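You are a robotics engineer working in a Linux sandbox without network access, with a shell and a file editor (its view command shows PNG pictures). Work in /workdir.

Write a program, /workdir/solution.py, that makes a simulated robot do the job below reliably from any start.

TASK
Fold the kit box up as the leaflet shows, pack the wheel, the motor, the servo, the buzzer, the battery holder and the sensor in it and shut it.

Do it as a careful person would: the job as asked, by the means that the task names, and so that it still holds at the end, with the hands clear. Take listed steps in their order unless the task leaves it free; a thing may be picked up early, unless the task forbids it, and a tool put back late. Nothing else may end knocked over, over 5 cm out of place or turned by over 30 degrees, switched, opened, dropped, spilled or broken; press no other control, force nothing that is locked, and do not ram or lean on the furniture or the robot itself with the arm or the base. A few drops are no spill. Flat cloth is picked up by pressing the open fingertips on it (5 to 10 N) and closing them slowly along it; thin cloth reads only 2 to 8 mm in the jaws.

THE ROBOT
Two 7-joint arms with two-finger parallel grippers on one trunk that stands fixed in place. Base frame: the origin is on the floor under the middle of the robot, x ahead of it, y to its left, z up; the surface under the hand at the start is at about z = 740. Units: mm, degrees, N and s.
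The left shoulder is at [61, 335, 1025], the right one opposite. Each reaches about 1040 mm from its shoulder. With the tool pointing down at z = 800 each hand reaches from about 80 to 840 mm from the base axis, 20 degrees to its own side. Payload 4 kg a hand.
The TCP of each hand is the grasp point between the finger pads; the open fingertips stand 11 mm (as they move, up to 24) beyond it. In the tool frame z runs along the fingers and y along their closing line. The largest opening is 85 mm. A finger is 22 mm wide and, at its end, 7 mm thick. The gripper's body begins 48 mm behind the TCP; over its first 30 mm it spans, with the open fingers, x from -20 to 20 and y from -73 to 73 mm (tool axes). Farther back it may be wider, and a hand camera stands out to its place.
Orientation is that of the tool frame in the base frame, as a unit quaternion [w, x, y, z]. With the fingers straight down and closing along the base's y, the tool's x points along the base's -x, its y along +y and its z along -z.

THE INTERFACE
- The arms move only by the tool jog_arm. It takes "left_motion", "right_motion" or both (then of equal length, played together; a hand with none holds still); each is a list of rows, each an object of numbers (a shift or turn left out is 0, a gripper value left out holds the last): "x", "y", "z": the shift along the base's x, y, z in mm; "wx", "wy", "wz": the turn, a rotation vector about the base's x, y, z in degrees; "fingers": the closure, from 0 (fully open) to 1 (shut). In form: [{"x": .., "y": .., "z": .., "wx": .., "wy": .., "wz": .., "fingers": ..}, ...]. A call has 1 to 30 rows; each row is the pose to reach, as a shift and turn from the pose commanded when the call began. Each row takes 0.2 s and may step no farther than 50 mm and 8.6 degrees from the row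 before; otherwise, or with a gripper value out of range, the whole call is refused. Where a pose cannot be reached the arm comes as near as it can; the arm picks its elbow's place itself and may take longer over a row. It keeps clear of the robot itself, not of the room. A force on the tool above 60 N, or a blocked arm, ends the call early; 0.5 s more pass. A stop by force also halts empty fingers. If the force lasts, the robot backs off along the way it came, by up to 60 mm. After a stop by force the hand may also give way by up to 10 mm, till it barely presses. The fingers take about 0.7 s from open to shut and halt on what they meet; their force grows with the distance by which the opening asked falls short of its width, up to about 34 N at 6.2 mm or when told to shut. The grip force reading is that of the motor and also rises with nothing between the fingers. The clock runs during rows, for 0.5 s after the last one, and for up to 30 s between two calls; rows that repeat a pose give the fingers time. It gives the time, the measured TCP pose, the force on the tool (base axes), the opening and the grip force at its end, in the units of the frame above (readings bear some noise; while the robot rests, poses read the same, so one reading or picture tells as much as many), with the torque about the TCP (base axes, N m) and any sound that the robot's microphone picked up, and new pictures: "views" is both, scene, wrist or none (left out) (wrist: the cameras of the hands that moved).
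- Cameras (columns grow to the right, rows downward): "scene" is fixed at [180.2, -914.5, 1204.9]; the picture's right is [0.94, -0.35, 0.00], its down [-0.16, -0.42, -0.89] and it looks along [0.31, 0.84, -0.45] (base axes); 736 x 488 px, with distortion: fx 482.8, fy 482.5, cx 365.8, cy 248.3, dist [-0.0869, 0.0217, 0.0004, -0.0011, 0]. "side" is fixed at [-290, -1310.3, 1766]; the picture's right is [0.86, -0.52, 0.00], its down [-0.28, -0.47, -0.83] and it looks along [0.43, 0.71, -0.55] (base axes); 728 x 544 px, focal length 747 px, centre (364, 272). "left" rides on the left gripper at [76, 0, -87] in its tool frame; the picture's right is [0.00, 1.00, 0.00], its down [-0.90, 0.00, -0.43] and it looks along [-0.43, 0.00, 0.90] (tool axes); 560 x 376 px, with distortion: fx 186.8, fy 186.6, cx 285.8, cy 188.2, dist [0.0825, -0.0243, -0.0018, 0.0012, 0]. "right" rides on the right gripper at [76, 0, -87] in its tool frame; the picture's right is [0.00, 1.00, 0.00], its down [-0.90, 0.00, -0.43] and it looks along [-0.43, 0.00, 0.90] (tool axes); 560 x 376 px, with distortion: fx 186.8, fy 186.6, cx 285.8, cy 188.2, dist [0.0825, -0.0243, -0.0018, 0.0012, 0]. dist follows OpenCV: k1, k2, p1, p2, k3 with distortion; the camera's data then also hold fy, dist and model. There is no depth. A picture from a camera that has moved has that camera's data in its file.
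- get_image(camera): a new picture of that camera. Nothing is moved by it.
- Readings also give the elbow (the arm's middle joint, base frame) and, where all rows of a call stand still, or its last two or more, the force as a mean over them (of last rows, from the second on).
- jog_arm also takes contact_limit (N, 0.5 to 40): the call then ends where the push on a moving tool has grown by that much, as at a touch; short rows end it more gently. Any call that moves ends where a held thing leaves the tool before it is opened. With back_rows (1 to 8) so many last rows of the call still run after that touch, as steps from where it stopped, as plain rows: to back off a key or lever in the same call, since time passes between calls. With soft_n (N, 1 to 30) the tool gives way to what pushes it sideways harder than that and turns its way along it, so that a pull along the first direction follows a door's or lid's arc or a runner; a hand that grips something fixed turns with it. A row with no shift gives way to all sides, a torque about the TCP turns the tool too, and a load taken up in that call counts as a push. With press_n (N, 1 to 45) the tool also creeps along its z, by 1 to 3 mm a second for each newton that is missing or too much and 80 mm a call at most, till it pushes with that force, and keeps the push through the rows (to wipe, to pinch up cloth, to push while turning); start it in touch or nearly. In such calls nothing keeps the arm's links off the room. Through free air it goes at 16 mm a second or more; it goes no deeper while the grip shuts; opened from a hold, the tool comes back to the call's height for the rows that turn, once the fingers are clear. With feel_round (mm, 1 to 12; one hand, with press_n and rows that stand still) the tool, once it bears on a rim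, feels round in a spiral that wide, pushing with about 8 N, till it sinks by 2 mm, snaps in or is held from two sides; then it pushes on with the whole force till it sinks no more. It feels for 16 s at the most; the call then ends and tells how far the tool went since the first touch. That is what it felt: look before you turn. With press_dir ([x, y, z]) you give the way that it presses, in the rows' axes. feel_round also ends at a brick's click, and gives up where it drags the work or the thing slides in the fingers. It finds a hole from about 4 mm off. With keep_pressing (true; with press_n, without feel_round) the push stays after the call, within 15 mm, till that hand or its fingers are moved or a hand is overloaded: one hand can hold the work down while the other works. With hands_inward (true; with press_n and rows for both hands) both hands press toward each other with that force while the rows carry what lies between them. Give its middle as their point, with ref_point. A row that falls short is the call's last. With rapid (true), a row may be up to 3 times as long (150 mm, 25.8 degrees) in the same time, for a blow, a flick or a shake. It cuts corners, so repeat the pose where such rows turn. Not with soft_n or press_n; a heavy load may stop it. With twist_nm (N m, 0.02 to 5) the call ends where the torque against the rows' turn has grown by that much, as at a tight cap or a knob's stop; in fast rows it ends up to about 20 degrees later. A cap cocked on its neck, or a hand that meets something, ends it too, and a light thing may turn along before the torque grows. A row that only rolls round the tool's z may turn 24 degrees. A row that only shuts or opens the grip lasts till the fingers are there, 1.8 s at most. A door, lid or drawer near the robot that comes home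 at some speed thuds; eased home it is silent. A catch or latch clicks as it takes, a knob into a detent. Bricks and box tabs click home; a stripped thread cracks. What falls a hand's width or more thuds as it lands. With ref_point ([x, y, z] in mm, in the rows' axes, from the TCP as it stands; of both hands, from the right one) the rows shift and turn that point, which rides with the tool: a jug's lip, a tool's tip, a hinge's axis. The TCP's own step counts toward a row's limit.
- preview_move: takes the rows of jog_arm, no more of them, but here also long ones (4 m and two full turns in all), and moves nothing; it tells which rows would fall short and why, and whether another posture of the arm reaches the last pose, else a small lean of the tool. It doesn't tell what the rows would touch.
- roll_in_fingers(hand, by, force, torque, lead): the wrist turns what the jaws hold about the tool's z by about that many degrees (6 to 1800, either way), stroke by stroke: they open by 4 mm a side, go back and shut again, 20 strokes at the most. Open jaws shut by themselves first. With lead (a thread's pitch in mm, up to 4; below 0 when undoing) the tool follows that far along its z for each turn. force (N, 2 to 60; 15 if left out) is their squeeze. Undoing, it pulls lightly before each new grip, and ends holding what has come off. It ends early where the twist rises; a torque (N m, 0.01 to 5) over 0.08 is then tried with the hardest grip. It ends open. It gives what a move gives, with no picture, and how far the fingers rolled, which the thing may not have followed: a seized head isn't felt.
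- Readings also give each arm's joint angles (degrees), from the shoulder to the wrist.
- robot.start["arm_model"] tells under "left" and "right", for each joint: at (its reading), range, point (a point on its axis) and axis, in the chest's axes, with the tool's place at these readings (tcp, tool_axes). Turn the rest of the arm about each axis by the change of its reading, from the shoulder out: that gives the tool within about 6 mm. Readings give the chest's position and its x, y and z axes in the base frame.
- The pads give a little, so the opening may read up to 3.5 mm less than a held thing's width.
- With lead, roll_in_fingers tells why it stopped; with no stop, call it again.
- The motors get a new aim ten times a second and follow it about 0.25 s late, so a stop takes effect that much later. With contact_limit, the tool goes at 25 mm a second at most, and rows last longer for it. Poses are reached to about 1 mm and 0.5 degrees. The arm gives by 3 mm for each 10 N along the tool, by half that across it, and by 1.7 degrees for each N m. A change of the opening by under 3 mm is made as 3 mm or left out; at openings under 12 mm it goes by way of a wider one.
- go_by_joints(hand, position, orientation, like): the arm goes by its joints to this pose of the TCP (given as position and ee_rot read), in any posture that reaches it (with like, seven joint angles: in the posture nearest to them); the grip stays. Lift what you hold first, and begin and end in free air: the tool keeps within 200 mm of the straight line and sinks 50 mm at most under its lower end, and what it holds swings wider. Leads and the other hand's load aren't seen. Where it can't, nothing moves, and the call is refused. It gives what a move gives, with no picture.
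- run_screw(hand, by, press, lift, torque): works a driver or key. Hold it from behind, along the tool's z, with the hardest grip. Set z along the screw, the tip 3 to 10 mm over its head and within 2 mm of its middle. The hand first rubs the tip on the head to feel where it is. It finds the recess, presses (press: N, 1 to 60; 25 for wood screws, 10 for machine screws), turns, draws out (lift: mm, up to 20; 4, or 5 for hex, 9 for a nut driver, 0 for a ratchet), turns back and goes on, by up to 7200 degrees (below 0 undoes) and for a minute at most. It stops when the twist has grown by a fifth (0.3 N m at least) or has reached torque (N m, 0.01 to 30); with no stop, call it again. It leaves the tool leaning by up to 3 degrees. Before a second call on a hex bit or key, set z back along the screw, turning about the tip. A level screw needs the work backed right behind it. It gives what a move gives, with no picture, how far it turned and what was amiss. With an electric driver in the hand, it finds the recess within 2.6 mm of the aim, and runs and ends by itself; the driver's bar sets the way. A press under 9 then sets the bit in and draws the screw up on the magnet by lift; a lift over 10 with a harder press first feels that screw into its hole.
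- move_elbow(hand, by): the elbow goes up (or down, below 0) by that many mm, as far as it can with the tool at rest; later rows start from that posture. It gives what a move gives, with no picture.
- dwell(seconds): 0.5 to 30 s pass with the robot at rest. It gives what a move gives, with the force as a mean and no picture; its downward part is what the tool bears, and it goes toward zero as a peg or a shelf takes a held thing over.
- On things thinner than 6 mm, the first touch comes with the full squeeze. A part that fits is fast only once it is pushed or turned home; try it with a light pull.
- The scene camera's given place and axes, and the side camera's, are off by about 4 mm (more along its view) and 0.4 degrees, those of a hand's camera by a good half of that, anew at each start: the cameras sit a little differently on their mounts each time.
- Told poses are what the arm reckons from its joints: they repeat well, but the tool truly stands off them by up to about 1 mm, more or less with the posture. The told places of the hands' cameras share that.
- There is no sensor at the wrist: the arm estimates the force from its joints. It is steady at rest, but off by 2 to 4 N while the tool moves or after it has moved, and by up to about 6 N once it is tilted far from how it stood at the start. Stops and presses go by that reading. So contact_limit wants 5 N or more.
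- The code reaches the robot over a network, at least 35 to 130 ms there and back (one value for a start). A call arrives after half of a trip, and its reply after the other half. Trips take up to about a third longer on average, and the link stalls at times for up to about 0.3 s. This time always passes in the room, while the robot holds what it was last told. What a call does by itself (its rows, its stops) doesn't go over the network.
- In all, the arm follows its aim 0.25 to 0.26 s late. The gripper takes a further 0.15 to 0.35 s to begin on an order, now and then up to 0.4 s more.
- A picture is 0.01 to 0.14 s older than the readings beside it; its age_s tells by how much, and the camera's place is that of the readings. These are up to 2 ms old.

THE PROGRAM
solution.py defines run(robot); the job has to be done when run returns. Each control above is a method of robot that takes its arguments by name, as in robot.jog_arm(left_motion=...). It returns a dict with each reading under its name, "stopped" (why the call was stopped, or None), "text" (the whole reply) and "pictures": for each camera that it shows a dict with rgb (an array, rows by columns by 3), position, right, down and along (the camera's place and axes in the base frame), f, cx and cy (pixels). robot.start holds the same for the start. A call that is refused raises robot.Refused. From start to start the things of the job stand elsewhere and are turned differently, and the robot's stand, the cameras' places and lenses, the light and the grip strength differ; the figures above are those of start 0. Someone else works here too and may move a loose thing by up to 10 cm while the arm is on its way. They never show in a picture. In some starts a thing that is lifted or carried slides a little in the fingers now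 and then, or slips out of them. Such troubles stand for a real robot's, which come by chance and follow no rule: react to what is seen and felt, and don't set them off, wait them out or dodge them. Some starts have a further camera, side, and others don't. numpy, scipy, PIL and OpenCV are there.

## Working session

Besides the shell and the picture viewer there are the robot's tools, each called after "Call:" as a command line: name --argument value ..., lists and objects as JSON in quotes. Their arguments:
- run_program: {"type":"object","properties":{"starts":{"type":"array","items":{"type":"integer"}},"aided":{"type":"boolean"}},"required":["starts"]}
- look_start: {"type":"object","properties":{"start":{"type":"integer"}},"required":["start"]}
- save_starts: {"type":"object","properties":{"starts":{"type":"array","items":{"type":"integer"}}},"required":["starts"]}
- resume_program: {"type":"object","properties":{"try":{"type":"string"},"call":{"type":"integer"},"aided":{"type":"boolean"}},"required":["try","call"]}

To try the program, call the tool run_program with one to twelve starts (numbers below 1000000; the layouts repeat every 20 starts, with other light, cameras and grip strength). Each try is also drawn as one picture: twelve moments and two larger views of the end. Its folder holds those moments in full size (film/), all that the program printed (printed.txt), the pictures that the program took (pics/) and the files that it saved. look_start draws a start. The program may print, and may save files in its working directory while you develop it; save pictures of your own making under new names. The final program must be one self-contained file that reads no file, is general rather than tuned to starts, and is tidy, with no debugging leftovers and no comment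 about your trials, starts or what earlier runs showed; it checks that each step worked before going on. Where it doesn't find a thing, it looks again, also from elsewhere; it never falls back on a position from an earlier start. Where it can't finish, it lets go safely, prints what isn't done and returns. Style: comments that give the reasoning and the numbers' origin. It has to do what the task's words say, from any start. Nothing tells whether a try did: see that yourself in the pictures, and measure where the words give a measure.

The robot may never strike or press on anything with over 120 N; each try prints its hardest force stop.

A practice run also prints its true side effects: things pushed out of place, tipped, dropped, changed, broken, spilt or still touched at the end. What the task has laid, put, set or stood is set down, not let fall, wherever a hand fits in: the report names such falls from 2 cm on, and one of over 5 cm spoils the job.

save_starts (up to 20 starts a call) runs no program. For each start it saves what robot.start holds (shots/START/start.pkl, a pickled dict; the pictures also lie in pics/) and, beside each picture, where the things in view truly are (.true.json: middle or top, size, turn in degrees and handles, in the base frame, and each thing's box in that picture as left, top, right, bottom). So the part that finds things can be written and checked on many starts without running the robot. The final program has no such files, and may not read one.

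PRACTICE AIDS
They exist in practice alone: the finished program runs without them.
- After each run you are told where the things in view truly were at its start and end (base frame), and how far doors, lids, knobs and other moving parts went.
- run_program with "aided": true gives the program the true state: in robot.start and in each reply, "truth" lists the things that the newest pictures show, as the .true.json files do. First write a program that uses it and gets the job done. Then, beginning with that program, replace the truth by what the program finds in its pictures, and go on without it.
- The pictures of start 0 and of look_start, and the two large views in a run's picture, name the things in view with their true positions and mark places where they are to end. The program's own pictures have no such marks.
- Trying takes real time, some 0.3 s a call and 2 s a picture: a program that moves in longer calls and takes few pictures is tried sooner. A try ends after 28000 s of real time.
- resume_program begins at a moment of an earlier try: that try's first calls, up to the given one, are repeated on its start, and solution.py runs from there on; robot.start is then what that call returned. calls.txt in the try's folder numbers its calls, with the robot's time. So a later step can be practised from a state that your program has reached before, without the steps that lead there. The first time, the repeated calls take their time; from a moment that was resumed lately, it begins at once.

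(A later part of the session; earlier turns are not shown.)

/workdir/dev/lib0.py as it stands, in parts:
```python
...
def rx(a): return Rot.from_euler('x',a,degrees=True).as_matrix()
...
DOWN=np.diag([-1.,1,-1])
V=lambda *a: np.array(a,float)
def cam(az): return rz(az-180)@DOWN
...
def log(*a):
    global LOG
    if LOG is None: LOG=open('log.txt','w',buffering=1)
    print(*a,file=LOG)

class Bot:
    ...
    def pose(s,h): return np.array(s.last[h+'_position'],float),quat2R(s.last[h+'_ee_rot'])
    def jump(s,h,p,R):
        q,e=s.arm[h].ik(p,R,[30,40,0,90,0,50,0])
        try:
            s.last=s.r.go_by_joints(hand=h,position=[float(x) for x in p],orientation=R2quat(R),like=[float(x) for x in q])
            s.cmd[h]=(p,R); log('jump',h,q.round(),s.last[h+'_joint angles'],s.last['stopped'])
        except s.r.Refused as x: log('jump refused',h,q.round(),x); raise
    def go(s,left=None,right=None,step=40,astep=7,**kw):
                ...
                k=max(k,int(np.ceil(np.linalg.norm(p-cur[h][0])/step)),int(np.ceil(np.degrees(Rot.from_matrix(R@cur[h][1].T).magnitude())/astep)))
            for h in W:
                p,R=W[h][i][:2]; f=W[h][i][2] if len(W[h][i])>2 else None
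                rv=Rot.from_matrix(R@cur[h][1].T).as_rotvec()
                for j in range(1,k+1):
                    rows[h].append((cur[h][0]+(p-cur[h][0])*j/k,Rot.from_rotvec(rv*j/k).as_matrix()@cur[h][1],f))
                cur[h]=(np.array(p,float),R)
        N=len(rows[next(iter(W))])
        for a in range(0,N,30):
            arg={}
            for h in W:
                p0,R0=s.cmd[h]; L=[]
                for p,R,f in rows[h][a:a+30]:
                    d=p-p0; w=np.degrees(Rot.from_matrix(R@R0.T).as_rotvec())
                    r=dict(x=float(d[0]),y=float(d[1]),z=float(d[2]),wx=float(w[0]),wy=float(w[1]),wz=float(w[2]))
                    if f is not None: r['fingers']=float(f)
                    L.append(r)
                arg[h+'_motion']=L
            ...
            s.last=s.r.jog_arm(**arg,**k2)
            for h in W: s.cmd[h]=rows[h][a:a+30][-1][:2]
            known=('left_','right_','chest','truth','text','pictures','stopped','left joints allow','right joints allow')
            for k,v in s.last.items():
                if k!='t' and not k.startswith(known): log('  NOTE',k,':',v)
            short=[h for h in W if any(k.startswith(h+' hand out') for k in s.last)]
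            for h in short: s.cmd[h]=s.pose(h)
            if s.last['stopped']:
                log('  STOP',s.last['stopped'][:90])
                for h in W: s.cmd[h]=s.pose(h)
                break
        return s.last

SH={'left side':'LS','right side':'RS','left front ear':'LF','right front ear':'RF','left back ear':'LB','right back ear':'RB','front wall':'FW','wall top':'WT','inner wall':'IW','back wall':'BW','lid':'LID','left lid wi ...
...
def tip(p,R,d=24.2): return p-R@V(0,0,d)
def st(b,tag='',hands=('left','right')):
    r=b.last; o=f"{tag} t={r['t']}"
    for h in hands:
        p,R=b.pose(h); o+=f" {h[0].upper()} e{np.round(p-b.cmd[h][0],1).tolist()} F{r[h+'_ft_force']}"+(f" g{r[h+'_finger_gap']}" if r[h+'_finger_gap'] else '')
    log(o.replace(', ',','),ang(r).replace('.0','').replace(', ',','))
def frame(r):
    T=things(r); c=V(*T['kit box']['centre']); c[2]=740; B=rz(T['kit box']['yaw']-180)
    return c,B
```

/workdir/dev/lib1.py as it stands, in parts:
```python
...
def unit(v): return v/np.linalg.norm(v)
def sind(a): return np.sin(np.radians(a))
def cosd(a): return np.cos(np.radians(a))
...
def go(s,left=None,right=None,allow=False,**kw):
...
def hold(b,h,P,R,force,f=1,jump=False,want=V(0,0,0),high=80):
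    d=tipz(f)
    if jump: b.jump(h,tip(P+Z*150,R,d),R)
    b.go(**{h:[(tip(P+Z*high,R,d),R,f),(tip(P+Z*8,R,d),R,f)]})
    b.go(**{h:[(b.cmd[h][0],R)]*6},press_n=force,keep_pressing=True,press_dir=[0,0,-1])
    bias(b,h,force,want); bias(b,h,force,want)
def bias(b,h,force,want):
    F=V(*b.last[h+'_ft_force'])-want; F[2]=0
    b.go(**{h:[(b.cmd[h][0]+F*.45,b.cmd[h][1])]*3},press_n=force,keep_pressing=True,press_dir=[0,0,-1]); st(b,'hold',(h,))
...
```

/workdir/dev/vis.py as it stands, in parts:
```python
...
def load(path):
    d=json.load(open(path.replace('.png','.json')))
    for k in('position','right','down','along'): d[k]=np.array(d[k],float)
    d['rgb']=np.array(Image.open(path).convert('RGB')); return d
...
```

```bash
cd /workdir; cat > dev/e7.py <<'EOF'
def over(b,s,tests):
    h='right'; R_=(h,)
    c,B=frame(b.last); W=lambda x,y,z: c+B@V(s*x,y,z); n=B@V(s,0,0)
    R=B@DOWN; lead=V(-11*-s*1,0,24.2) if s>0 else V(-11,0,24.2)
    P=lambda x,z:(W(x,-45,z)-R@lead,R,1)
    arc=lambda a,r=42: P(96+r*cosd(a)+1.5*sind(a),1.5+r*sind(a)-1.5*cosd(a))
    b.go(right=[P(150,110),P(150,25)])
    for a,t in tests:
        b.go(right=[P(130,28)]+[arc(x) for x in list(np.arange(90,a,12))+[a]],step=10)
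        if t: b.go(right=[b.cmd[h]]*int(t*5))
        st(b,(a,t),R_)
        b.go(right=[arc(x) for x in np.arange(a-12,85,-12)]+[P(150,25)],step=15); st(b,' rel',())
    b.go(right=[P(150,120)])
@main
def run(b):
    over(b,1,[(115,0),(115,15),(115,0),(115,0),(130,0),(140,0),(150,0),(150,5),(160,0)])
EOF
./mk dev/lib0.py dev/lib1.py dev/e7.py
```

```text
(no output)
```

Call:
resume_program --try "runs/014_start4" --call 62 --aided true

```text
start 4: the program ran to its end; ended at 203 s after 24 calls; force stops 0; side effects: kit box is still touched; picture: runs/015_start4/film.png
truly, at the start (base frame, mm): kit box middle [517.0, -138.0, 741.0], turned 178.0 degrees; wheel middle [622.0, 239.0, 758.0], turned -112.0 degrees; kit box inside top [517.0, -140.0, 743.0], turned 178.0 degrees; motor middle [536.0, 271.0, 760.0], turned -20.0 degrees; servo middle [507.0, 198.0, 759.0], turned -25.0 degrees; buzzer middle [591.0, 161.0, 758.0], turned -27.0 degrees; battery holder middle [446.0, 307.0, 758.0], turned -24.0 degrees; sensor middle [417.0, 232.0, 758.0], turned -19.0 degrees; goods board middle [513.0, 237.0, 744.0], turned -112.0 degrees; kit box right side middle [394.0, -134.0, 741.0], turned to 0.0 degrees (shut 90.0, open 0.0); kit box right front ear middle [398.0, -17.0, 741.0], turned to -0.0 degrees (shut 90.0, open 0.0); kit box front wall middle [521.0, -20.0, 741.0], turned to -0.0 degrees (shut 90.0, open 0.0); kit box wall top middle [522.0, 10.0, 741.0], turned to -0.0 degrees (shut 90.0, open 0.0); kit box inner wall middle [523.0, 40.0, 741.0], turned to -0.0 degrees (shut 90.0, open 0.0); kit box right back ear middle [391.0, -252.0, 741.0], turned to 0.0 degrees (shut 90.0, open 0.0); kit box back wall middle [514.0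, -256.0, 741.0], turned to -0.0 degrees (shut 90.0, open 0.0)
truly, at the end (base frame, mm): kit box middle [518.0, -139.0, 741.0], turned 178.0 degrees; wheel middle [622.0, 239.0, 758.0], turned -112.0 degrees; kit box inside top [518.0, -141.0, 743.0], turned 178.0 degrees; motor middle [536.0, 271.0, 760.0], turned -20.0 degrees; servo middle [507.0, 198.0, 759.0], turned -25.0 degrees; buzzer middle [591.0, 161.0, 758.0], turned -27.0 degrees; battery holder middle [446.0, 307.0, 758.0], turned -24.0 degrees; sensor middle [417.0, 232.0, 758.0], turned -19.0 degrees; kit box front wall middle [523.0, -21.0, 742.0], turned to 0.1 degrees (shut 90.0, open 0.0); kit box wall top middle [524.0, 9.0, 742.0], turned to -0.0 degrees (shut 90.0, open 0.0); kit box left side middle [617.0, -143.0, 768.0], turned to 83.8 degrees (shut 90.0, open 0.0); kit box left front ear middle [624.0, -26.0, 768.0], turned to -4.9 degrees (shut 90.0, open 0.0); kit box right side middle [409.0, -135.0, 765.0], turned to 61.3 degrees (shut 90.0, open 0.0); kit box right front ear middle [413.0, -18.0, 765.0], turned to 0.0 degrees (shut 90.0, open 0.0); kit box inner wall middle [525.0, 38.0, 742.0], turned to -0.0 degrees (shut 90.0, open 0.0); box leaflet middle [799.0, -187.0, 873.0], turned -95.0 degrees
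truly, parts that move: kit box right side turns from 90 (shut) to 0 (open) degrees: 0 at the start, 0 to 105.3 on the way, 61.3 at the end; kit box right front ear turns from 90 (shut) to 0 (open) degrees: -0 at the start, -0 to -0 on the way, 0 at the end; kit box front wall turns from 90 (shut) to 0 (open) degrees: -0 at the start, -0 to 0.1 on the way, 0.1 at the end; kit box wall top turns from 90 (shut) to 0 (open) degrees: -0 at the start, -0 to -0 on the way, -0 at the end; kit box inner wall turns from 90 (shut) to 0 (open) degrees: -0 at the start, -0 to -0 on the way, -0 at the end; kit box right back ear turns from 90 (shut) to 0 (open) degrees: 0 at the start, 0 to 0 on the way, 0 at the end; kit box back wall turns from 90 (shut) to 0 (open) degrees: -0 at the start, -0 to 0.1 on the way, 0.1 at the end; kit box right lid wing turns from 90 (shut) to 0 (open) degrees: 0 at the start, 0 to 0 on the way, 0 at the end
```

```bash
cd /workdir; ./lg 170
```

```text
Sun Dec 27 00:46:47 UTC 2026
runs/015_start4
(115,0) t=136.3 R e[1.5,-0.1,0.2] F[3.1,-0.3,-3.0] LS=113 RS=61 box[518,-139,741] 178
 rel t=138.1 LS=64 RS=61 box[518,-139,741] 178
(115,15) t=158.1 R e[1.1,-0.3,0.3] F[2.6,0.0,-1.3] LS=113 RS=61 box[518,-139,741] 178
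 rel t=160.0 LS=67 RS=61 box[518,-139,741] 178
(115,0) t=162.6 R e[1.4,0.2,0.9] F[3.8,1.8,-1.2] LS=113 RS=61 box[518,-139,741] 178
 rel t=164.4 LS=67 RS=61 box[518,-139,741] 178
(115,0) t=167.0 R e[1.5,-0.2,0.3] F[4.1,-0.1,-1.2] LS=113 RS=61 box[518,-139,741] 178
 rel t=168.8 LS=67 RS=61 box[518,-139,741] 178
(130,0) t=171.7 R e[1.9,0.4,1.4] F[3.7,1.7,-0.2] LS=127 RS=61 box[518,-139,741] 178
 rel t=173.7 LS=69 RS=61 box[518,-139,741] 178
(140,0) t=176.7 R e[2.5,-0.1,2.0] F[5.8,1.9,0.9] LS=135 RS=61 LF=-2 LB=-2 box[518,-139,741] 178
 rel t=178.9 LS=73 RS=61 LF=-1 LB=-1 box[518,-139,741] 178
(150,0) t=182.0 R e[5.0,-0.1,5.5] F[6.0,1.1,6.0] LS=139 RS=61 LF=-7 LB=-7 box[518,-139,741] 178
 rel t=184.4 LS=76 RS=61 LF=-1 LB=-1 box[518,-139,741] 178
(150,5) t=193.2 R e[3.8,0.1,4.6] F[3.8,1.7,7.4] LS=141 RS=61 LF=-14 LB=-14 box[518,-139,741] 178
 rel t=195.7 LS=83 RS=61 LF=-1 LB=-1 box[518,-139,741] 178
(160,0) t=198.9 R e[6.1,-0.4,10.6] F[4.8,0.2,12.9] LS=142 RS=61 LF=-14 LB=-14 box[518,-139,741] 178
 rel t=201.5 LS=84 RS=61 LF=-5 LB=-5 box[518,-139,741] 178
```

```bash
cd /workdir; cat > dev/lib2.py <<'EOF'
def tipz(f):
    s0=sind(-5.8); return 24.2-57.15*(np.sqrt(1-s0*s0)-np.sqrt(1-(s0+42.5*(1-f)/57.15)**2))
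def rake(A,Bp,n,cam_out,beta=0,f=0):
    x0=n if cam_out else -n
    y=unit(A-Bp); y=y*np.sign(y@np.cross(-Z,x0))
    z=-(cosd(beta)*Z+sind(beta)*n); z=unit(z-y*(y@z)); x=np.cross(y,z)
    R=np.c_[x,y,z]
    return (A+Bp)/2-R@V(-11 if cam_out else 11,0,tipz(f)),R,f
class Flap:
    """o: point on the table under the hinge, n: outward, t: along (A side)"""
    def __init__(s,b,h,o,n,t,cam_out,f=0):
        s.b,s.h,s.o,s.n,s.t,s.co,s.f=b,h,o,n,t,cam_out,f
    def g(s,ua,za,ub=None,zb=None,beta=0):
        if ub is None: ub,zb=ua,za
        w=42.5*(1-s.f)+3.5
        return rake(s.o+s.n*ua+Z*za+s.t*w,s.o+s.n*ub+Z*zb-s.t*w,s.n,s.co,beta,s.f)
    def go(s,w,tag=None,**kw):
        s.b.go(**{s.h:w},**kw)
        if tag is not None: st(s.b,tag,(s.h,))
    def ratchet(s,E,pre,up=9,high=90):
        g=s.g
        s.go([g(E+5,high,E+10,high),g(E+5,8,E+10,8)])
        s.go([g(E+4,-.5,E+9,-.5),g(E-pre,-.5,E-pre+5,-.5)],'pre',step=5)
        s.go([g(E-pre,up,E-pre+5,-.5)],'liftA',step=3)
        s.go([g(E-pre,up,E-pre,-.5),g(E-pre+5,up,E-pre,-.5),g(E-pre+5,-.5,E-pre,-.5),g(E-pre,-.5)],'both',step=2.5)
    def up(s,L):
        s.ratchet(L,7); w=[]
        for a in [15,25,35,50,70,90]:
            x=L*cosd(a)+1.5*sind(a); z=1.5+L*sind(a)-1.5*cosd(a)
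            m=np.interp(a,[10,35,50,90],[7,8,11,14]); p=np.interp(a,[10,25,50,90],[7,6,3,2])
            w.append(s.g(x-p,z-m))
        s.go(w,'up',step=6); s.go([s.g(L+3,22)])
    def crease(s,L,a,shift,dwell=5):
        s.f=1; s.o=s.o+s.t*shift; r=L-10
        arc=lambda a: s.g(r*cosd(a)+1.5*sind(a),1.5+r*sind(a)-1.5*cosd(a))
        s.go([s.g(L+3,22),s.g(L-15,24)]+[arc(x) for x in list(np.arange(90,a,12))+[a]],step=12)
        s.go([s.b.cmd[s.h]]*int(dwell*5),'crease')
        s.go([arc(x) for x in np.arange(a-15,70,-15)]+[s.g(L-10,35),s.g(L,100)],'rel',step=25)
def ear(b,h,s,e,az,peak,dwell=4,high=100):
    c,B=frame(b.last); R=B@cam(az); Rl=cam(az)
    def P(ph,z=28,gap=0):
        d=V(-s*sind(ph),e*cosd(ph),0); m=V(s*cosd(ph),e*sind(ph),0)
        q=V(s*100,e*88.5,z)+42*d+m*(1.5+gap+11*abs(m@Rl[:,0])+13*abs(m@Rl[:,1]))
        return tip(c+B@q,R),R,1
    b.go(**{h:[P(0,high,12),P(0,28,12)]})
    b.go(**{h:[P(a) for a in list(np.arange(0,peak,15))+[peak]]},step=15)
    b.go(**{h:[b.cmd[h]]*int(dwell*5)}); st(b,'ear',(h,))
    b.go(**{h:[P(a) for a in np.arange(peak-20,60,-20)]+[P(65),P(65,high)]},step=25); st(b,' rel',())
def chain(t1,ps,r,a=40,pO=0,pI=0):
    d=lambda t: V(cosd(t),sind(t)); m=lambda t: V(sind(t),-cosd(t))
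    H=V(91.5,1.5); K2=H+53.5*d(t1)+6.5*d(t1+ps/2)
    return H+a*d(t1)+(1.5-pO)*m(t1), K2+r*d(t1+ps)+(1.5-pI)*m(t1+ps)
def front_up(b,h='left'):
    c,B=frame(b.last); F=Flap(b,h,c,B[:,1],B[:,0],False)
    F.ratchet(203,5,12)
    for t in (6,12,20,30,42):
        ps=np.interp(t,[0,12,42],[0,17,43]); e=chain(t,ps,51)[1]
        F.go([F.g(e[0]-3,e[1]-11,beta=t/2)],('f',t),step=8)
    F.go([F.g(110,62,beta=25),F.g(97,42,beta=25),F.g(92,40,beta=25)],'fw',step=8)
    F.go([b.cmd[h]]*20,'fw')
    F.go([F.g(150,40,beta=25),F.g(190,70,beta=25)],'rel',step=20)
def jaws(b,c,B,O,I):
    y=unit(I-O); z=V(-y[1],y[0]); g=np.linalg.norm(I-O); f=1-g/85
    y3=B@V(0,*y); z3=B@V(0,*z); R=np.c_[np.cross(y3,z3),y3,z3]
    return c+B@V(0,*((O+I)/2-z*tipz(f))),R,f
def front_roll(b,h='left'):
    c,B=frame(b.last); R_=(h,)
    J=lambda O,I: jaws(b,c,B,V(*O),V(*I))
    dv=50*V(-cosd(55),sind(55))
    b.go(left=[J(V(200,55),V(200,55)+dv)]); b.go(left=[b.cmd[h]]*3)
    for y in (140,115,91): b.go(left=[J(V(y,41),V(y,41)+dv)],step=10); st(b,('in',y),R_)
    for ps in (60,80,100,115):
        b.go(left=[J(*chain(90,ps,41,40 if ps<110 else 36,2,2))],astep=4); st(b,('ps',ps),R_)
    for g,z in((40,32),(30,27),(20,24),(12,22)):
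        b.go(left=[J((92,z),(92-g,z))]*2,step=4); st(b,('g',g),R_)
    p,R,f=J((93,22),(83,22))
    b.go(left=[(p,R,1)]*10); st(b,'pinch',R_)
    b.go(left=[(p,R,.6)]*5); st(b,'open',R_)
    b.go(left=[(p+Z*100,R,.6)]); st(b,'up',R_)
def lift(b,h,d=110): b.go(**{h:[(b.cmd[h][0]+Z*d,b.cmd[h][1])]})
EOF
cat > dev/e8.py <<'EOF'
def side(b,s):
    c,B=frame(b.last); F=Flap(b,'right',c+B@V(s*96,-20,0),B@V(s,0,0),B[:,1],s<0)
    F.up(52.5); F.crease(52.5,148,-15)
@main
def run(b):
    c,B=frame(b.last); W=lambda x,y,z: c+B@V(x,y,z)
    b.jump('right',tip(W(-160,-20,200),B@DOWN),B@DOWN)
    hold(b,'left',W(0,50,3),B@rx(-30)@cam(0),35,jump=True,want=B@V(4,0,0))
    side(b,-1)
    b.go(right=[(tip(W(x,-140,120),B@DOWN),B@DOWN) for x in(-150,160)])
    bias(b,'left',35,B@V(-4,0,0));bias(b,'left',35,B@V(-4,0,0))
    side(b,1)
    ear(b,'right',1,-1,180,160); ear(b,'right',-1,-1,180,170)
    R=B@rx(30)@cam(180)
    b.go(right=[(tip(W(0,-150,120),R),R)])
    b.go(left=[(b.cmd['left'][0]+Z*100,b.cmd['left'][1]),(tip(W(0,150,110),B@cam(0)),B@cam(0))])
    hold(b,'right',W(0,-45,3),R,30)
    ear(b,'left',1,1,0,160); ear(b,'left',-1,1,0,170)
    front_up(b); front_roll(b)
EOF
./mk dev/lib0.py dev/lib1.py dev/lib2.py dev/e8.py
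```

```text
(no output)
```

Call:
run_program --starts '[4]' --aided true

```text
start 4: the program ran to its end; ended at 39 s after 15 calls; force stops 0; side effects: kit box is still touched; kit box right side is still touched; picture: runs/016_start4/film.png
truly, at the start (base frame, mm): kit box middle [517.0, -138.0, 741.0], turned 178.0 degrees; wheel middle [622.0, 239.0, 758.0], turned -112.0 degrees; kit box inside top [517.0, -140.0, 743.0], turned 178.0 degrees; motor middle [536.0, 271.0, 760.0], turned -20.0 degrees; servo middle [507.0, 198.0, 759.0], turned -25.0 degrees; buzzer middle [591.0, 161.0, 758.0], turned -27.0 degrees; battery holder middle [446.0, 307.0, 758.0], turned -24.0 degrees; sensor middle [417.0, 232.0, 758.0], turned -19.0 degrees; goods board middle [513.0, 237.0, 744.0], turned -112.0 degrees; kit box right side middle [394.0, -134.0, 741.0], turned to 0.0 degrees (shut 90.0, open 0.0); kit box right front ear middle [398.0, -17.0, 741.0], turned to -0.0 degrees (shut 90.0, open 0.0); kit box front wall middle [521.0, -20.0, 741.0], turned to -0.0 degrees (shut 90.0, open 0.0); kit box wall top middle [522.0, 10.0, 741.0], turned to -0.0 degrees (shut 90.0, open 0.0); kit box inner wall middle [523.0, 40.0, 741.0], turned to -0.0 degrees (shut 90.0, open 0.0); kit box right back ear middle [391.0, -252.0, 741.0], turned to 0.0 degrees (shut 90.0, open 0.0); kit box back wall middle [514.0, -256.0, 741.0], turned to -0.0 degrees (shut 90.0, open 0.0)
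truly, at the end (base frame, mm): kit box middle [519.0, -139.0, 741.0], turned 179.0 degrees; wheel middle [622.0, 239.0, 758.0], turned -112.0 degrees; kit box inside top [519.0, -141.0, 743.0], turned 179.0 degrees; motor middle [536.0, 271.0, 760.0], turned -20.0 degrees; servo middle [507.0, 198.0, 759.0], turned -25.0 degrees; buzzer middle [591.0, 161.0, 758.0], turned -27.0 degrees; battery holder middle [446.0, 307.0, 758.0], turned -24.0 degrees; sensor middle [417.0, 232.0, 758.0], turned -19.0 degrees; kit box right side middle [424.0, -137.0, 768.0], turned to 92.2 degrees (shut 90.0, open 0.0); kit box front wall middle [522.0, -21.0, 742.0], turned to 0.1 degrees (shut 90.0, open 0.0); kit box wall top middle [523.0, 9.0, 742.0], turned to -0.0 degrees (shut 90.0, open 0.0); kit box right back ear middle [421.0, -255.0, 768.0], turned to -0.3 degrees (shut 90.0, open 0.0); kit box right front ear middle [426.0, -20.0, 768.0], turned to -0.3 degrees (shut 90.0, open 0.0); kit box inner wall middle [523.0, 38.0, 742.0], turned to -0.0 degrees (shut 90.0, open 0.0); kit box left front ear middle [645.0, -25.0, 742.0], turned to 0.0 degrees (shut 90.0, open 0.0); kit box left side middle [643.0, -142.0, 742.0], turned to 0.0 degrees (shut 90.0, open 0.0)
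truly, parts that move: kit box right side turns from 90 (shut) to 0 (open) degrees: 0 at the start, 0 to 141 on the way, 92.2 at the end; kit box right front ear turns from 90 (shut) to 0 (open) degrees: -0 at the start, -13.2 to -0 on the way, -0.3 at the end; kit box front wall turns from 90 (shut) to 0 (open) degrees: -0 at the start, -0 to 0.1 on the way, 0.1 at the end; kit box wall top turns from 90 (shut) to 0 (open) degrees: -0 at the start, -0 to -0 on the way, -0 at the end; kit box inner wall turns from 90 (shut) to 0 (open) degrees: -0 at the start, -0 to -0 on the way, -0 at the end; kit box right back ear turns from 90 (shut) to 0 (open) degrees: 0 at the start, -13.1 to 0 on the way, -0.3 at the end; kit box back wall turns from 90 (shut) to 0 (open) degrees: -0 at the start, -0 to 0.1 on the way, 0.1 at the end; kit box right lid wing turns from 90 (shut) to 0 (open) degrees: 0 at the start, 0 to 0 on the way, 0 at the end
```

```bash
cd /workdir; ./lg 170
```

```text
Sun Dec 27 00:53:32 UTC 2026
runs/016_start4
jump right [ 31.  11.  -0. 111.   0.  58. 147.] [28.1, 10.9, -2.8, 110.7, 0.5, 58.7, 146.7] None
jump left [ 28.  39.  -0.  84. -36.  49.  -4.] [27.5, 39.0, -1.4, 83.7, -35.0, 48.9, -5.0] None
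hold t=16.4 L e[6.8,-5.4,-7.9] F[-0.8,0.9,32.5]  box[518,-139,741] 178
hold t=17.5 L e[8.9,-5.8,-7.9] F[1.5,0.8,34.6]  box[518,-139,741] 178
pre t=21.1 R e[-6.4,-0.5,0.3] F[-12.5,2.5,1.6] g85.1  box[518,-139,741] 178
liftA t=22.1 R e[-6.0,-0.2,-0.4] F[-9.2,1.9,0.2] g85.1 RS=9 box[518,-139,741] 178
both t=24.1 R e[-6.8,-0.6,0.2] F[-10.3,2.2,3.0] g85.1 RS=8 box[518,-139,741] 178
up t=27.5 R e[-2.7,0.1,0.3] F[-6.6,1.0,-0.3] g85.1 RS=89 box[519,-139,741] 178
crease t=37.5 R e[-1.5,0.2,3.6] F[-6.5,0.4,6.2] RS=141 RF=-13 RB=-13 box[519,-139,741] 179
  STOP stopped in row 4 (right hand): the held thing left the tool; the commanded pose is now the
ABORT stopped
```

```bash
cd /workdir; python3 - <<'EOF'
s=open('dev/lib0.py').read()
s=s.replace("        for a in range(0,N,30):\n            arg={}","        a=-30\n        while a+30<N:\n            a+=30; arg={}")
s=s.replace("""                log('  STOP',s.last['stopped'][:90])
                for h in W: s.cmd[h]=s.pose(h)
""","""                log('  STOP',s.last['stopped'][:90])
                for h in W: s.cmd[h]=s.pose(h)
                if 'held thing left' in s.last['stopped'] and not getattr(s,'carry',0):
                    a+=int(s.last['stopped'].split('row ')[1].split()[0].strip(':'))-1-30; continue
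""")
open('dev/lib0.py','w').write(s)
EOF
./mk dev/lib0.py dev/lib1.py dev/lib2.py dev/e8.py
```

```text
(no output)
```

Call:
run_program --starts '[4]' --aided true

```text
start 4: the program ran to its end; ended at 134 s after 53 calls; force stops 1, the hardest at 62 N; side effects: kit box is still touched; picture: runs/017_start4/film.png
truly, at the start (base frame, mm): kit box middle [517.0, -138.0, 741.0], turned 178.0 degrees; wheel middle [622.0, 239.0, 758.0], turned -112.0 degrees; kit box inside top [517.0, -140.0, 743.0], turned 178.0 degrees; motor middle [536.0, 271.0, 760.0], turned -20.0 degrees; servo middle [507.0, 198.0, 759.0], turned -25.0 degrees; buzzer middle [591.0, 161.0, 758.0], turned -27.0 degrees; battery holder middle [446.0, 307.0, 758.0], turned -24.0 degrees; sensor middle [417.0, 232.0, 758.0], turned -19.0 degrees; goods board middle [513.0, 237.0, 744.0], turned -112.0 degrees; kit box right side middle [394.0, -134.0, 741.0], turned to 0.0 degrees (shut 90.0, open 0.0); kit box right front ear middle [398.0, -17.0, 741.0], turned to -0.0 degrees (shut 90.0, open 0.0); kit box front wall middle [521.0, -20.0, 741.0], turned to -0.0 degrees (shut 90.0, open 0.0); kit box wall top middle [522.0, 10.0, 741.0], turned to -0.0 degrees (shut 90.0, open 0.0); kit box inner wall middle [523.0, 40.0, 741.0], turned to -0.0 degrees (shut 90.0, open 0.0); kit box right back ear middle [391.0, -252.0, 741.0], turned to 0.0 degrees (shut 90.0, open 0.0); kit box back wall middle [514.0, -256.0, 741.0], turned to -0.0 degrees (shut 90.0, open 0.0)
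truly, at the end (base frame, mm): kit box middle [542.0, -192.0, 741.0], turned 168.0 degrees; wheel middle [622.0, 239.0, 758.0], turned -112.0 degrees; kit box inside top [541.0, -194.0, 743.0], turned 168.0 degrees; motor middle [536.0, 271.0, 760.0], turned -20.0 degrees; servo middle [507.0, 198.0, 759.0], turned -25.0 degrees; buzzer middle [591.0, 161.0, 758.0], turned -27.0 degrees; battery holder middle [446.0, 307.0, 758.0], turned -24.0 degrees; sensor middle [417.0, 232.0, 758.0], turned -19.0 degrees; kit box inner wall middle [580.0, -19.0, 742.0], turned to 0.2 degrees (shut 90.0, open 0.0); kit box wall top middle [574.0, -48.0, 742.0], turned to -0.2 degrees (shut 90.0, open 0.0); kit box right side middle [444.0, -171.0, 768.0], turned to 82.5 degrees (shut 90.0, open 0.0); kit box right back ear middle [454.0, -261.0, 772.0], turned to 94.7 degrees (shut 90.0, open 0.0); kit box front wall middle [567.0, -77.0, 742.0], turned to 0.7 degrees (shut 90.0, open 0.0); kit box back wall middle [516.0, -308.0, 742.0], turned to 0.1 degrees (shut 90.0, open 0.0); kit box left back ear middle [593.0, -296.0, 772.0], turned to 86.9 degrees (shut 90.0, open 0.0); kit box left side middle [640.0, -214.0, 768.0], turned to 80.5 degrees (shut 90.0, open 0.0)
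truly, parts that move: kit box right side turns from 90 (shut) to 0 (open) degrees: 0 at the start, 0 to 141.7 on the way, 82.5 at the end; kit box right front ear turns from 90 (shut) to 0 (open) degrees: -0 at the start, -14.7 to 4.9 on the way, 4.9 at the end; kit box front wall turns from 90 (shut) to 0 (open) degrees: -0 at the start, -0 to 0.9 on the way, 0.7 at the end; kit box wall top turns from 90 (shut) to 0 (open) degrees: -0 at the start, -0.3 to 0.1 on the way, -0.2 at the end; kit box inner wall turns from 90 (shut) to 0 (open) degrees: -0 at the start, -0 to 0.2 on the way, 0.2 at the end; kit box right back ear turns from 90 (shut) to 0 (open) degrees: 0 at the start, -14.6 to 164.4 on the way, 94.7 at the end; kit box back wall turns from 90 (shut) to 0 (open) degrees: -0 at the start, -0 to 0.2 on the way, 0.1 at the end; kit box right lid wing turns from 90 (shut) to 0 (open) degrees: 0 at the start, 0 to 0 on the way, 0 at the end
```

```bash
cd /workdir; ./lg 170 | tail -n +9
```

```text
both t=24.1 R e[-6.9,-0.7,0.3] F[-11.4,1.9,2.8] g85.1 RS=8 box[518,-139,741] 178
up t=27.5 R e[-2.8,0.1,-0.0] F[-7.3,0.8,0.1] g85.1 RS=89 box[518,-139,741] 178
crease t=37.5 R e[-2.2,0.6,3.1] F[-7.9,0.1,5.4] RS=142 RF=-15 RB=-15 box[519,-139,741] 179
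  STOP stopped in row 4 (right hand): the held thing left the tool; the commanded pose is now the
rel t=41.5 R e[0.2,-0.1,-0.4] F[-1.6,2.5,-1.0] RS=82 box[519,-139,741] 179
hold t=45.6 L e[6.3,-5.7,-7.9] F[-1.4,1.1,35.7] RS=82 box[519,-139,741] 179
hold t=46.7 L e[5.2,-6.2,-7.9] F[-2.8,0.8,34.8] RS=82 box[519,-139,741] 179
pre t=50.3 R e[6.8,-0.1,1.7] F[9.3,2.7,-3.2] g85.1 LS=2 RS=82 box[519,-139,741] 179
liftA t=51.3 R e[5.7,0.1,0.4] F[9.2,4.0,-4.9] g84.8 LS=10 RS=82 box[519,-139,741] 179
both t=53.3 R e[5.6,-1.8,0.9] F[8.7,0.5,-3.7] g84.8 LS=10 RS=82 box[518,-139,741] 178
up t=56.7 R e[2.9,-0.8,1.1] F[3.2,0.6,-0.1] g85.1 LS=88 RS=82 box[518,-139,741] 178
crease t=66.8 R e[3.3,-0.1,4.2] F[2.9,1.0,4.5] LS=139 RS=82 LF=-9 LB=-9 box[518,-139,741] 178
  STOP stopped in row 4 (right hand): the held thing left the tool; the commanded pose is now the
rel t=69.9 R e[0.0,-0.0,0.3] F[0.6,1.2,-1.8] LS=81 RS=82 LF=-1 box[518,-139,741] 178
ear t=79.1 R e[-0.5,-0.4,-0.2] F[-1.5,-0.3,-1.6] LS=75 LF=-1 LB=152 box[518,-139,741] 178
 rel t=81.3 LS=75 RS=82 LF=-1 LB=88 box[518,-139,741] 178
ear t=91.3 R e[0.0,-0.6,-0.2] F[0.7,1.3,-1.5] RS=74 LF=-1 RB=164 box[518,-139,741] 178
 rel t=93.7 LS=75 RS=74 LF=-1 RB=95 box[518,-139,741] 178
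hold t=102.3 R e[3.6,0.8,-8.3] F[-1.8,-1.1,29.6] LS=75 RS=74 LB=88 RB=95 box[516,-135,741] 179
hold t=103.4 R e[4.3,1.2,-8.3] F[-1.4,0.3,30.9] LS=75 RS=74 LB=88 RB=95 box[516,-135,741] 179
ear t=112.9 L e[13.4,16.7,-13.7] F[0.7,27.2,28.6] LS=90 RS=74 LF=87 LB=87 RB=95 box[505,-165,741] 178
 rel t=115.1 LS=81 RS=74 LF=42 LB=87 RB=95 box[506,-163,741] 178
ear t=125.3 L e[4.5,0.5,-27.9] F[4.1,2.7,8.1] LS=80 RS=84 RF=5 LB=87 RB=95 FW=1 box[541,-194,741] 168
 rel t=127.9 LS=80 RS=83 LF=42 RF=5 LB=87 RB=95 FW=1 box[542,-192,741] 168
  NOTE stops so far : 1, the hardest at 62 N
  STOP stopped in row 4 (left hand): the force on the tool passed its limit at 62 N (the readings
ABORT stopped
```

```bash
cd /workdir; cat >> dev/lib2.py <<'EOF'
def unhold(b,h,d=60):
    p,R=b.cmd[h]; e=b.pose(h)[0]-p; e[2]=0
    b.go(**{h:[(p+Z*15+e*.5,R),(p+Z*30+e,R),(p+Z*d+e,R)]}); b.cmd[h]=b.pose(h)
def ear(b,h,s,e,peak,dwell=4,high=100):
    c,B=frame(b.last); R=B@cam(90*e)
    def P(ph,z=24,off=0,gap=55):
        d=V(-sind(ph),cosd(ph)); m=V(cosd(ph),sind(ph))
        q=V(np.interp(ph,[100,140],[100,96]),88.5)+42*d+m*(1.5+off+6.5*abs(m[0])+11*abs(m[1]))
        xi=q[0]+6.5
        if gap is None: gap=97.5-xi
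        f=1-gap/85
        return tip(c+B@V(s*(xi+gap/2),e*q[1],z),R,tipz(f)),R,f
    b.go(**{h:[P(0,high,12),P(0,24,12)]})
    b.go(**{h:[P(a) for a in np.arange(0,126,15)]+[P(130,gap=45)]},step=15)
    b.go(**{h:[P(a,gap=None) for a in(135,140,145,150,peak)]},step=6)
    b.go(**{h:[b.cmd[h]]*int(dwell*5)}); st(b,'ear',(h,))
    b.go(**{h:[P(145,gap=40),P(135,gap=50),P(120),P(100),P(80),P(80,high)]},step=12); st(b,' rel',())
EOF
python3 - <<'EOF'
s=open('/workdir/dev/e8.py').read()
s=s[:s.index("    ear(b,'right',1")]+"""    ear(b,'right',1,-1,155); ear(b,'right',-1,-1,155)
    R=B@rx(30)@cam(180)
    b.go(right=[(tip(W(0,-150,120),R),R)])
    unhold(b,'left',100)
    b.go(left=[(tip(W(0,150,110),B@cam(0)),B@cam(0))])
    hold(b,'right',W(0,-45,3),R,30)
    ear(b,'left',1,1,155); ear(b,'left',-1,1,155)
    b.go(left=[(tip(W(0,210,110),B@cam(0)),B@cam(0))])
    front_up(b); front_roll(b)
"""
open('/workdir/dev/e8.py','w').write(s)
EOF
./mk dev/lib0.py dev/lib1.py dev/lib2.py dev/e8.py
```

```text
(no output)
```

Call:
run_program --starts '[4]' --aided true

```text
start 4: the program ran to its end; ended at 173 s after 70 calls; force stops 0; side effects: kit box is still touched; picture: runs/018_start4/film.png
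truly, at the start (base frame, mm): kit box middle [517.0, -138.0, 741.0], turned 178.0 degrees; wheel middle [622.0, 239.0, 758.0], turned -112.0 degrees; kit box inside top [517.0, -140.0, 743.0], turned 178.0 degrees; motor middle [536.0, 271.0, 760.0], turned -20.0 degrees; servo middle [507.0, 198.0, 759.0], turned -25.0 degrees; buzzer middle [591.0, 161.0, 758.0], turned -27.0 degrees; battery holder middle [446.0, 307.0, 758.0], turned -24.0 degrees; sensor middle [417.0, 232.0, 758.0], turned -19.0 degrees; goods board middle [513.0, 237.0, 744.0], turned -112.0 degrees; kit box right side middle [394.0, -134.0, 741.0], turned to 0.0 degrees (shut 90.0, open 0.0); kit box right front ear middle [398.0, -17.0, 741.0], turned to -0.0 degrees (shut 90.0, open 0.0); kit box front wall middle [521.0, -20.0, 741.0], turned to -0.0 degrees (shut 90.0, open 0.0); kit box wall top middle [522.0, 10.0, 741.0], turned to -0.0 degrees (shut 90.0, open 0.0); kit box inner wall middle [523.0, 40.0, 741.0], turned to -0.0 degrees (shut 90.0, open 0.0); kit box right back ear middle [391.0, -252.0, 741.0], turned to 0.0 degrees (shut 90.0, open 0.0); kit box back wall middle [514.0, -256.0, 741.0], turned to -0.0 degrees (shut 90.0, open 0.0)
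truly, at the end (base frame, mm): kit box middle [521.0, -140.0, 741.0], turned 179.0 degrees; wheel middle [622.0, 239.0, 758.0], turned -112.0 degrees; kit box inside top [521.0, -141.0, 743.0], turned 179.0 degrees; motor middle [536.0, 271.0, 760.0], turned -20.0 degrees; servo middle [507.0, 198.0, 759.0], turned -25.0 degrees; buzzer middle [591.0, 161.0, 758.0], turned -27.0 degrees; battery holder middle [446.0, 307.0, 758.0], turned -24.0 degrees; sensor middle [417.0, 232.0, 758.0], turned -19.0 degrees; kit box inner wall middle [523.0, 8.0, 807.0], turned to 1.1 degrees (shut 90.0, open 0.0); kit box back wall middle [520.0, -258.0, 741.0], turned to 0.2 degrees (shut 90.0, open 0.0); kit box wall top middle [523.0, -11.0, 784.0], turned to 1.2 degrees (shut 90.0, open 0.0); kit box right back ear middle [447.0, -237.0, 771.0], turned to 69.6 degrees (shut 90.0, open 0.0); kit box front wall middle [522.0, -30.0, 761.0], turned to 48.5 degrees (shut 90.0, open 0.0); kit box right side middle [421.0, -138.0, 768.0], turned to 82.6 degrees (shut 90.0, open 0.0); kit box left side middle [623.0, -141.0, 768.0], turned to 78.8 degrees (shut 90.0, open 0.0); kit box left back ear middle [622.0, -258.0, 767.0], turned to -0.6 degrees (shut 90.0, open 0.0)
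truly, parts that move: kit box right side turns from 90 (shut) to 0 (open) degrees: 0 at the start, 0 to 142.1 on the way, 82.6 at the end; kit box right front ear turns from 90 (shut) to 0 (open) degrees: -0 at the start, -16.2 to 154 on the way, 89.7 at the end; kit box front wall turns from 90 (shut) to 0 (open) degrees: -0 at the start, -0 to 89.3 on the way, 48.5 at the end; kit box wall top turns from 90 (shut) to 0 (open) degrees: -0 at the start, -0 to 12.9 on the way, 1.2 at the end; kit box inner wall turns from 90 (shut) to 0 (open) degrees: -0 at the start, -0 to 11.9 on the way, 1.1 at the end; kit box right back ear turns from 90 (shut) to 0 (open) degrees: 0 at the start, -16.1 to 117.9 on the way, 69.6 at the end; kit box back wall turns from 90 (shut) to 0 (open) degrees: -0 at the start, -0 to 0.2 on the way, 0.2 at the end; kit box right lid wing turns from 90 (shut) to 0 (open) degrees: 0 at the start, 0 to 0 on the way, 0 at the end
```

```bash
cd /workdir; ./lg 170 | tail -n +22
```

```text
rel t=71.4 R e[0.2,0.3,-1.2] F[-0.3,0.2,-0.3] LS=81 RS=82 LF=-1 RF=-4 box[519,-140,741] 178
  NOTE right hand out of reach, approached as far as the arm can : row 7 (row 7: joint 7 at its end (1 is at the shoulder); short by 7.0 mm and 6.0 degrees)
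  NOTE right hand out of reach, approached as far as the arm can : row 1 (row 1: joint 7 at its end (1 is at the shoulder); short by 12.0 mm and 7.0 degrees)
  NOTE right hand out of reach, approached as far as the arm can : row 1 (row 1: joint 7 at its end (1 is at the shoulder); short by 5.0 mm and 2.0 degrees)
ear t=80.8 R e[0.0,0.0,0.2] F[-2.2,2.2,-1.6] g34.4 LS=81 RS=82 LF=-1 RF=-4 LB=-1 box[519,-140,741] 178
  NOTE right hand out of reach, approached as far as the arm can : row 1 (row 1: joint 7 at its end (1 is at the shoulder); short by 10.0 mm and 5.0 degrees)
 rel t=82.1 LS=81 RS=82 LF=-1 RF=-4 LB=-1 box[519,-140,741] 178
  NOTE right hand out of reach, approached as far as the arm can : row 5 (row 5: joint 6, 7 at its end (1 is at the shoulder); short by 6.0 mm and 0.0 degrees)
  NOTE right hand out of reach, approached as far as the arm can : row 7 (row 7: joint 6, 7 at its end (1 is at the shoulder); short by 7.0 mm and 0.0 degrees)
ear t=93.7 R e[-0.1,0.1,0.1] F[-1.3,-1.9,-2.3] g34.0 RS=92 LF=-1 RF=-4 RB=105 FW=0 box[519,-140,741] 178
  NOTE right hand out of reach, approached as far as the arm can : row 7 (row 7: joint 6, 7 at its end (1 is at the shoulder); short by 6.0 mm and 0.0 degrees)
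 rel t=95.6 RS=79 LF=-1 RF=-4 RB=118 FW=0 box[519,-140,741] 178
hold t=106.8 R e[2.8,0.3,-8.2] F[0.3,1.6,30.2] LS=80 RS=83 LB=-1 RB=70 box[521,-139,741] 179
hold t=107.9 R e[2.7,-0.3,-8.1] F[-0.6,-0.1,28.9] LS=80 RS=83 LB=-1 RB=70 box[521,-139,741] 179
ear t=121.4 L e[-0.1,-0.3,0.3] F[2.0,0.4,1.0] g22.0 LS=92 RS=83 LF=156 LB=-1 RB=70 box[521,-139,741] 179
 rel t=125.0 LS=79 RS=83 LF=91 LB=-1 RB=70 box[521,-139,741] 179
ear t=137.3 L e[-1.4,-0.3,-0.5] F[0.0,2.5,-1.3] g23.9 LS=79 RS=90 RF=154 LB=-1 RB=70 box[521,-139,741] 179
 rel t=140.7 LS=79 RS=83 RF=90 LB=-1 RB=70 box[521,-139,741] 179
pre t=149.6 L e[-0.4,6.6,0.7] F[-1.2,8.2,3.6] g85.7 LS=79 RS=83 LB=-1 RB=70 box[521,-139,741] 179
liftA t=150.8 L e[0.0,5.7,0.2] F[-1.0,7.3,3.7] g85.1 LS=79 RS=83 LB=-1 RB=70 FW=4 WT=2 IW=2 box[521,-139,741] 179
both t=153.0 L e[-0.4,5.9,0.4] F[-1.5,9.1,3.4] g85.7 LS=79 RS=83 LB=-1 RB=70 FW=4 WT=2 IW=2 box[521,-140,741] 179
('f',6) t=154.0 L e[-0.7,4.0,-0.4] F[0.1,5.8,0.0] g85.1 LS=79 RS=83 LB=-1 RB=70 FW=6 WT=4 IW=4 box[521,-140,741] 179
('f',12) t=155.1 L e[-0.4,3.8,-0.8] F[-1.4,4.4,-1.4] g85.1 LS=79 RS=83 LB=-1 RB=70 FW=11 WT=9 IW=8 box[521,-140,741] 179
('f',20) t=156.3 L e[-0.5,2.8,-0.9] F[-0.5,2.8,-1.0] g85.1 LS=79 RS=83 LB=-1 RB=70 FW=19 WT=13 IW=12 box[521,-140,741] 179
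('f',30) t=157.7 L e[-0.1,2.0,-0.6] F[0.2,2.0,-1.3] g85.1 LS=79 RS=83 LB=-1 RB=70 FW=33 WT=13 IW=12 box[521,-140,741] 179
('f',42) t=159.1 L e[-1.1,0.3,0.1] F[-1.1,2.9,-0.8] g85.1 RS=83 LF=91 RF=90 RB=70 FW=55 WT=8 IW=7 box[521,-140,741] 179
fw t=161.4 L e[-0.2,0.2,0.4] F[0.1,4.4,1.4] g85.7 RS=83 LF=91 RF=90 RB=70 FW=89 WT=1 IW=1 box[521,-140,741] 179
fw t=166.0 L e[-0.5,0.0,-0.0] F[0.0,4.1,1.2] g85.1 RS=83 LF=91 RF=90 RB=70 FW=89 WT=1 IW=1 box[521,-140,741] 179
rel t=168.6 L e[-0.7,-0.4,-0.5] F[-0.4,-0.1,-2.1] g85.1 LS=79 RS=83 LB=-1 RB=70 FW=48 WT=1 IW=1 box[521,-140,741] 179
  NOTE the left upper arm leant on something, up to 66 N : 
  NOTE hardest press of base, trunk or arm so far : 65 N
  NOTE stops so far : 1
  STOP stopped in row 14 (left hand): the arm was blocked (upper arm on something outside); the c
ABORT stopped
```

```bash
cd /workdir; ls runs/018_start4/film; python3 -c "
from PIL import Image
im=Image.open('runs/018_start4/film.png'); print(im.size); im.crop((0,400,1280,1000)).save('v/a.png')"
```

```text
00_0s.png
01_18s.png
02_32s.png
03_45s.png
04_58s.png
05_74s.png
06_94s.png
07_106s.png
08_121s.png
09_137s.png
10_156s.png
11_173s.png
(1280, 1000)
```

View /workdir/v/a.png

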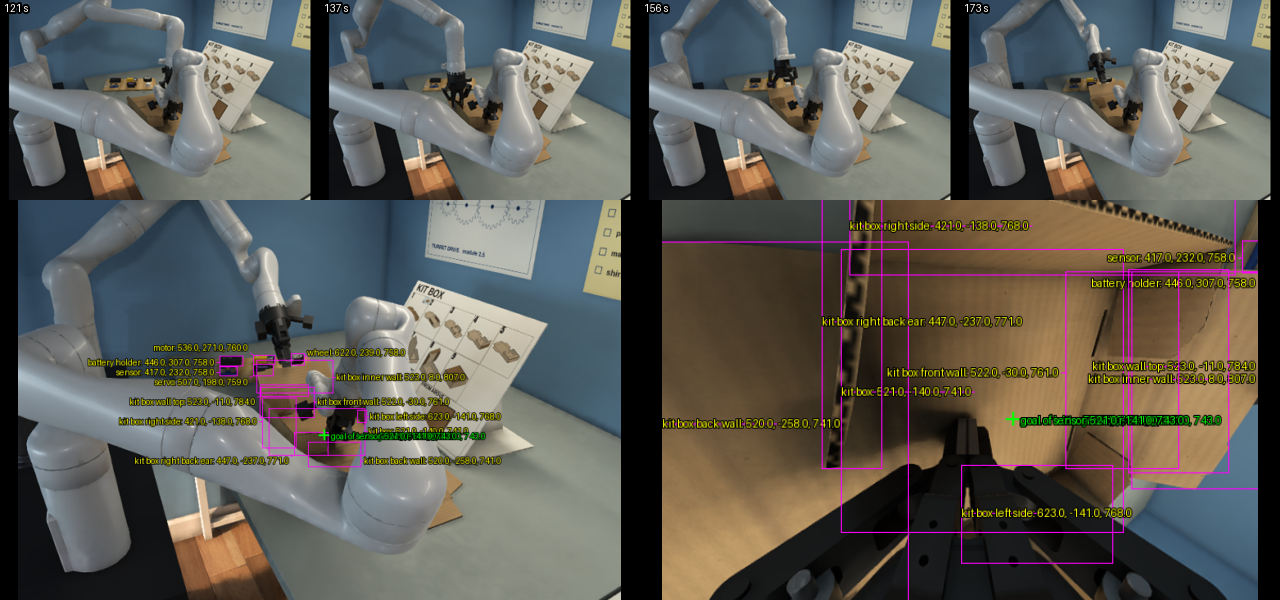

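```bash
cd /workdir; python3 - <<'EOF'
import json,glob,pickle,numpy as np
for s in range(20):
    T={}
    for f in glob.glob(f'shots/{s}/pics/*.true.json'):
        for t in json.load(open(f))['things']: T[t['name']]=t
    st=pickle.load(open(f'shots/{s}/start.pkl','rb'))
    g=lambda n:(tuple(int(x) for x in T[n]['centre'][:2]),int(T[n]['yaw'])) if n in T else None
    print(s,g('kit box'),'board',g('goods board'),'leaf',g('box leaflet'),list(st['pictures']),np.round(st['pictures']['scene']['position']))
print([t for t in T.values() if 'leaflet' in t['name']])
EOF
python3 -c "
from PIL import Image
import os
W=Image.new('RGB',(728*2,544*2));k=0
for s in range(20):
    f=f'/workdir/shots/{s}/pics/000_side.png'
    if os.path.exists(f) and k<4:
        W.paste(Image.open(f).resize((728,544)),(728*(k%2),544*(k//2)));k+=1;print(s)
W.save('/workdir/v/a.png')"
```

```text
0 ((449, -160), 172) board ((545, 233), -114) leaf None ['scene', 'right', 'left', 'side'] [ 180. -914. 1205.]
1 ((423, -122), 162) board None leaf None ['scene', 'right', 'left', 'side'] [ 861. -846. 1220.]
2 ((467, -45), 165) board None leaf None ['scene', 'right', 'left', 'side'] [  11. -809. 1077.]
3 ((512, -100), -167) board ((506, 289), 89) leaf None ['scene', 'right', 'left', 'side'] [ -28. -818. 1260.]
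4 ((517, -138), 178) board ((513, 237), -112) leaf None ['scene', 'right', 'left', 'side'] [ 135. -898. 1219.]
5 ((447, -119), 173) board ((488, 213), -94) leaf None ['scene', 'right', 'left', 'side'] [  14. -795. 1257.]
6 ((454, -112), -158) board ((542, 246), 157) leaf None ['scene', 'right', 'left', 'side'] [  70. -853. 1256.]
7 ((488, -133), -162) board ((479, 282), 168) leaf None ['scene', 'right', 'left', 'side'] [ -28. -882. 1176.]
8 ((527, -113), -175) board ((522, 272), 69) leaf None ['scene', 'right', 'left', 'side'] [ 374. -970. 1090.]
9 ((462, -133), 175) board None leaf ((750, -75), -96) ['scene', 'right', 'left', 'side'] [ 521. -920. 1258.]
10 ((521, -98), 179) board ((514, 237), -77) leaf None ['scene', 'right', 'left', 'side'] [ -10. -770. 1161.]
11 ((477, -133), 159) board ((551, 284), 130) leaf None ['scene', 'right', 'left', 'side'] [ 108. -837. 1273.]
12 ((398, -117), 180) board None leaf ((702, -98), -80) ['scene', 'right', 'left', 'side'] [   81. -1631.  1381.]
13 ((454, -43), 161) board None leaf None ['scene', 'right', 'left', 'side'] [ 108. -785. 1208.]
14 ((441, -39), -173) board ((460, 377), -144) leaf None ['scene', 'right', 'left', 'side'] [ 621. -894. 1041.]
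15 ((412, -80), -164) board ((418, 225), -90) leaf None ['scene', 'right', 'left', 'side'] [ 250. -961. 1122.]
16 ((382, -95), 168) board None leaf None ['scene', 'right', 'left', 'side'] [  271. -1253.  1297.]
17 ((458, -98), -179) board None leaf None ['scene', 'right', 'left', 'side'] [  89. -883. 1036.]
18 ((376, -79), -179) board None leaf None ['scene', 'right', 'left', 'side'] [ 441. -907. 1106.]
19 ((419, -126), -168) board ((429, 273), -16) leaf None ['scene', 'right', 'left', 'side'] [ 172. -958. 1172.]
[]
0
1
2
3
```

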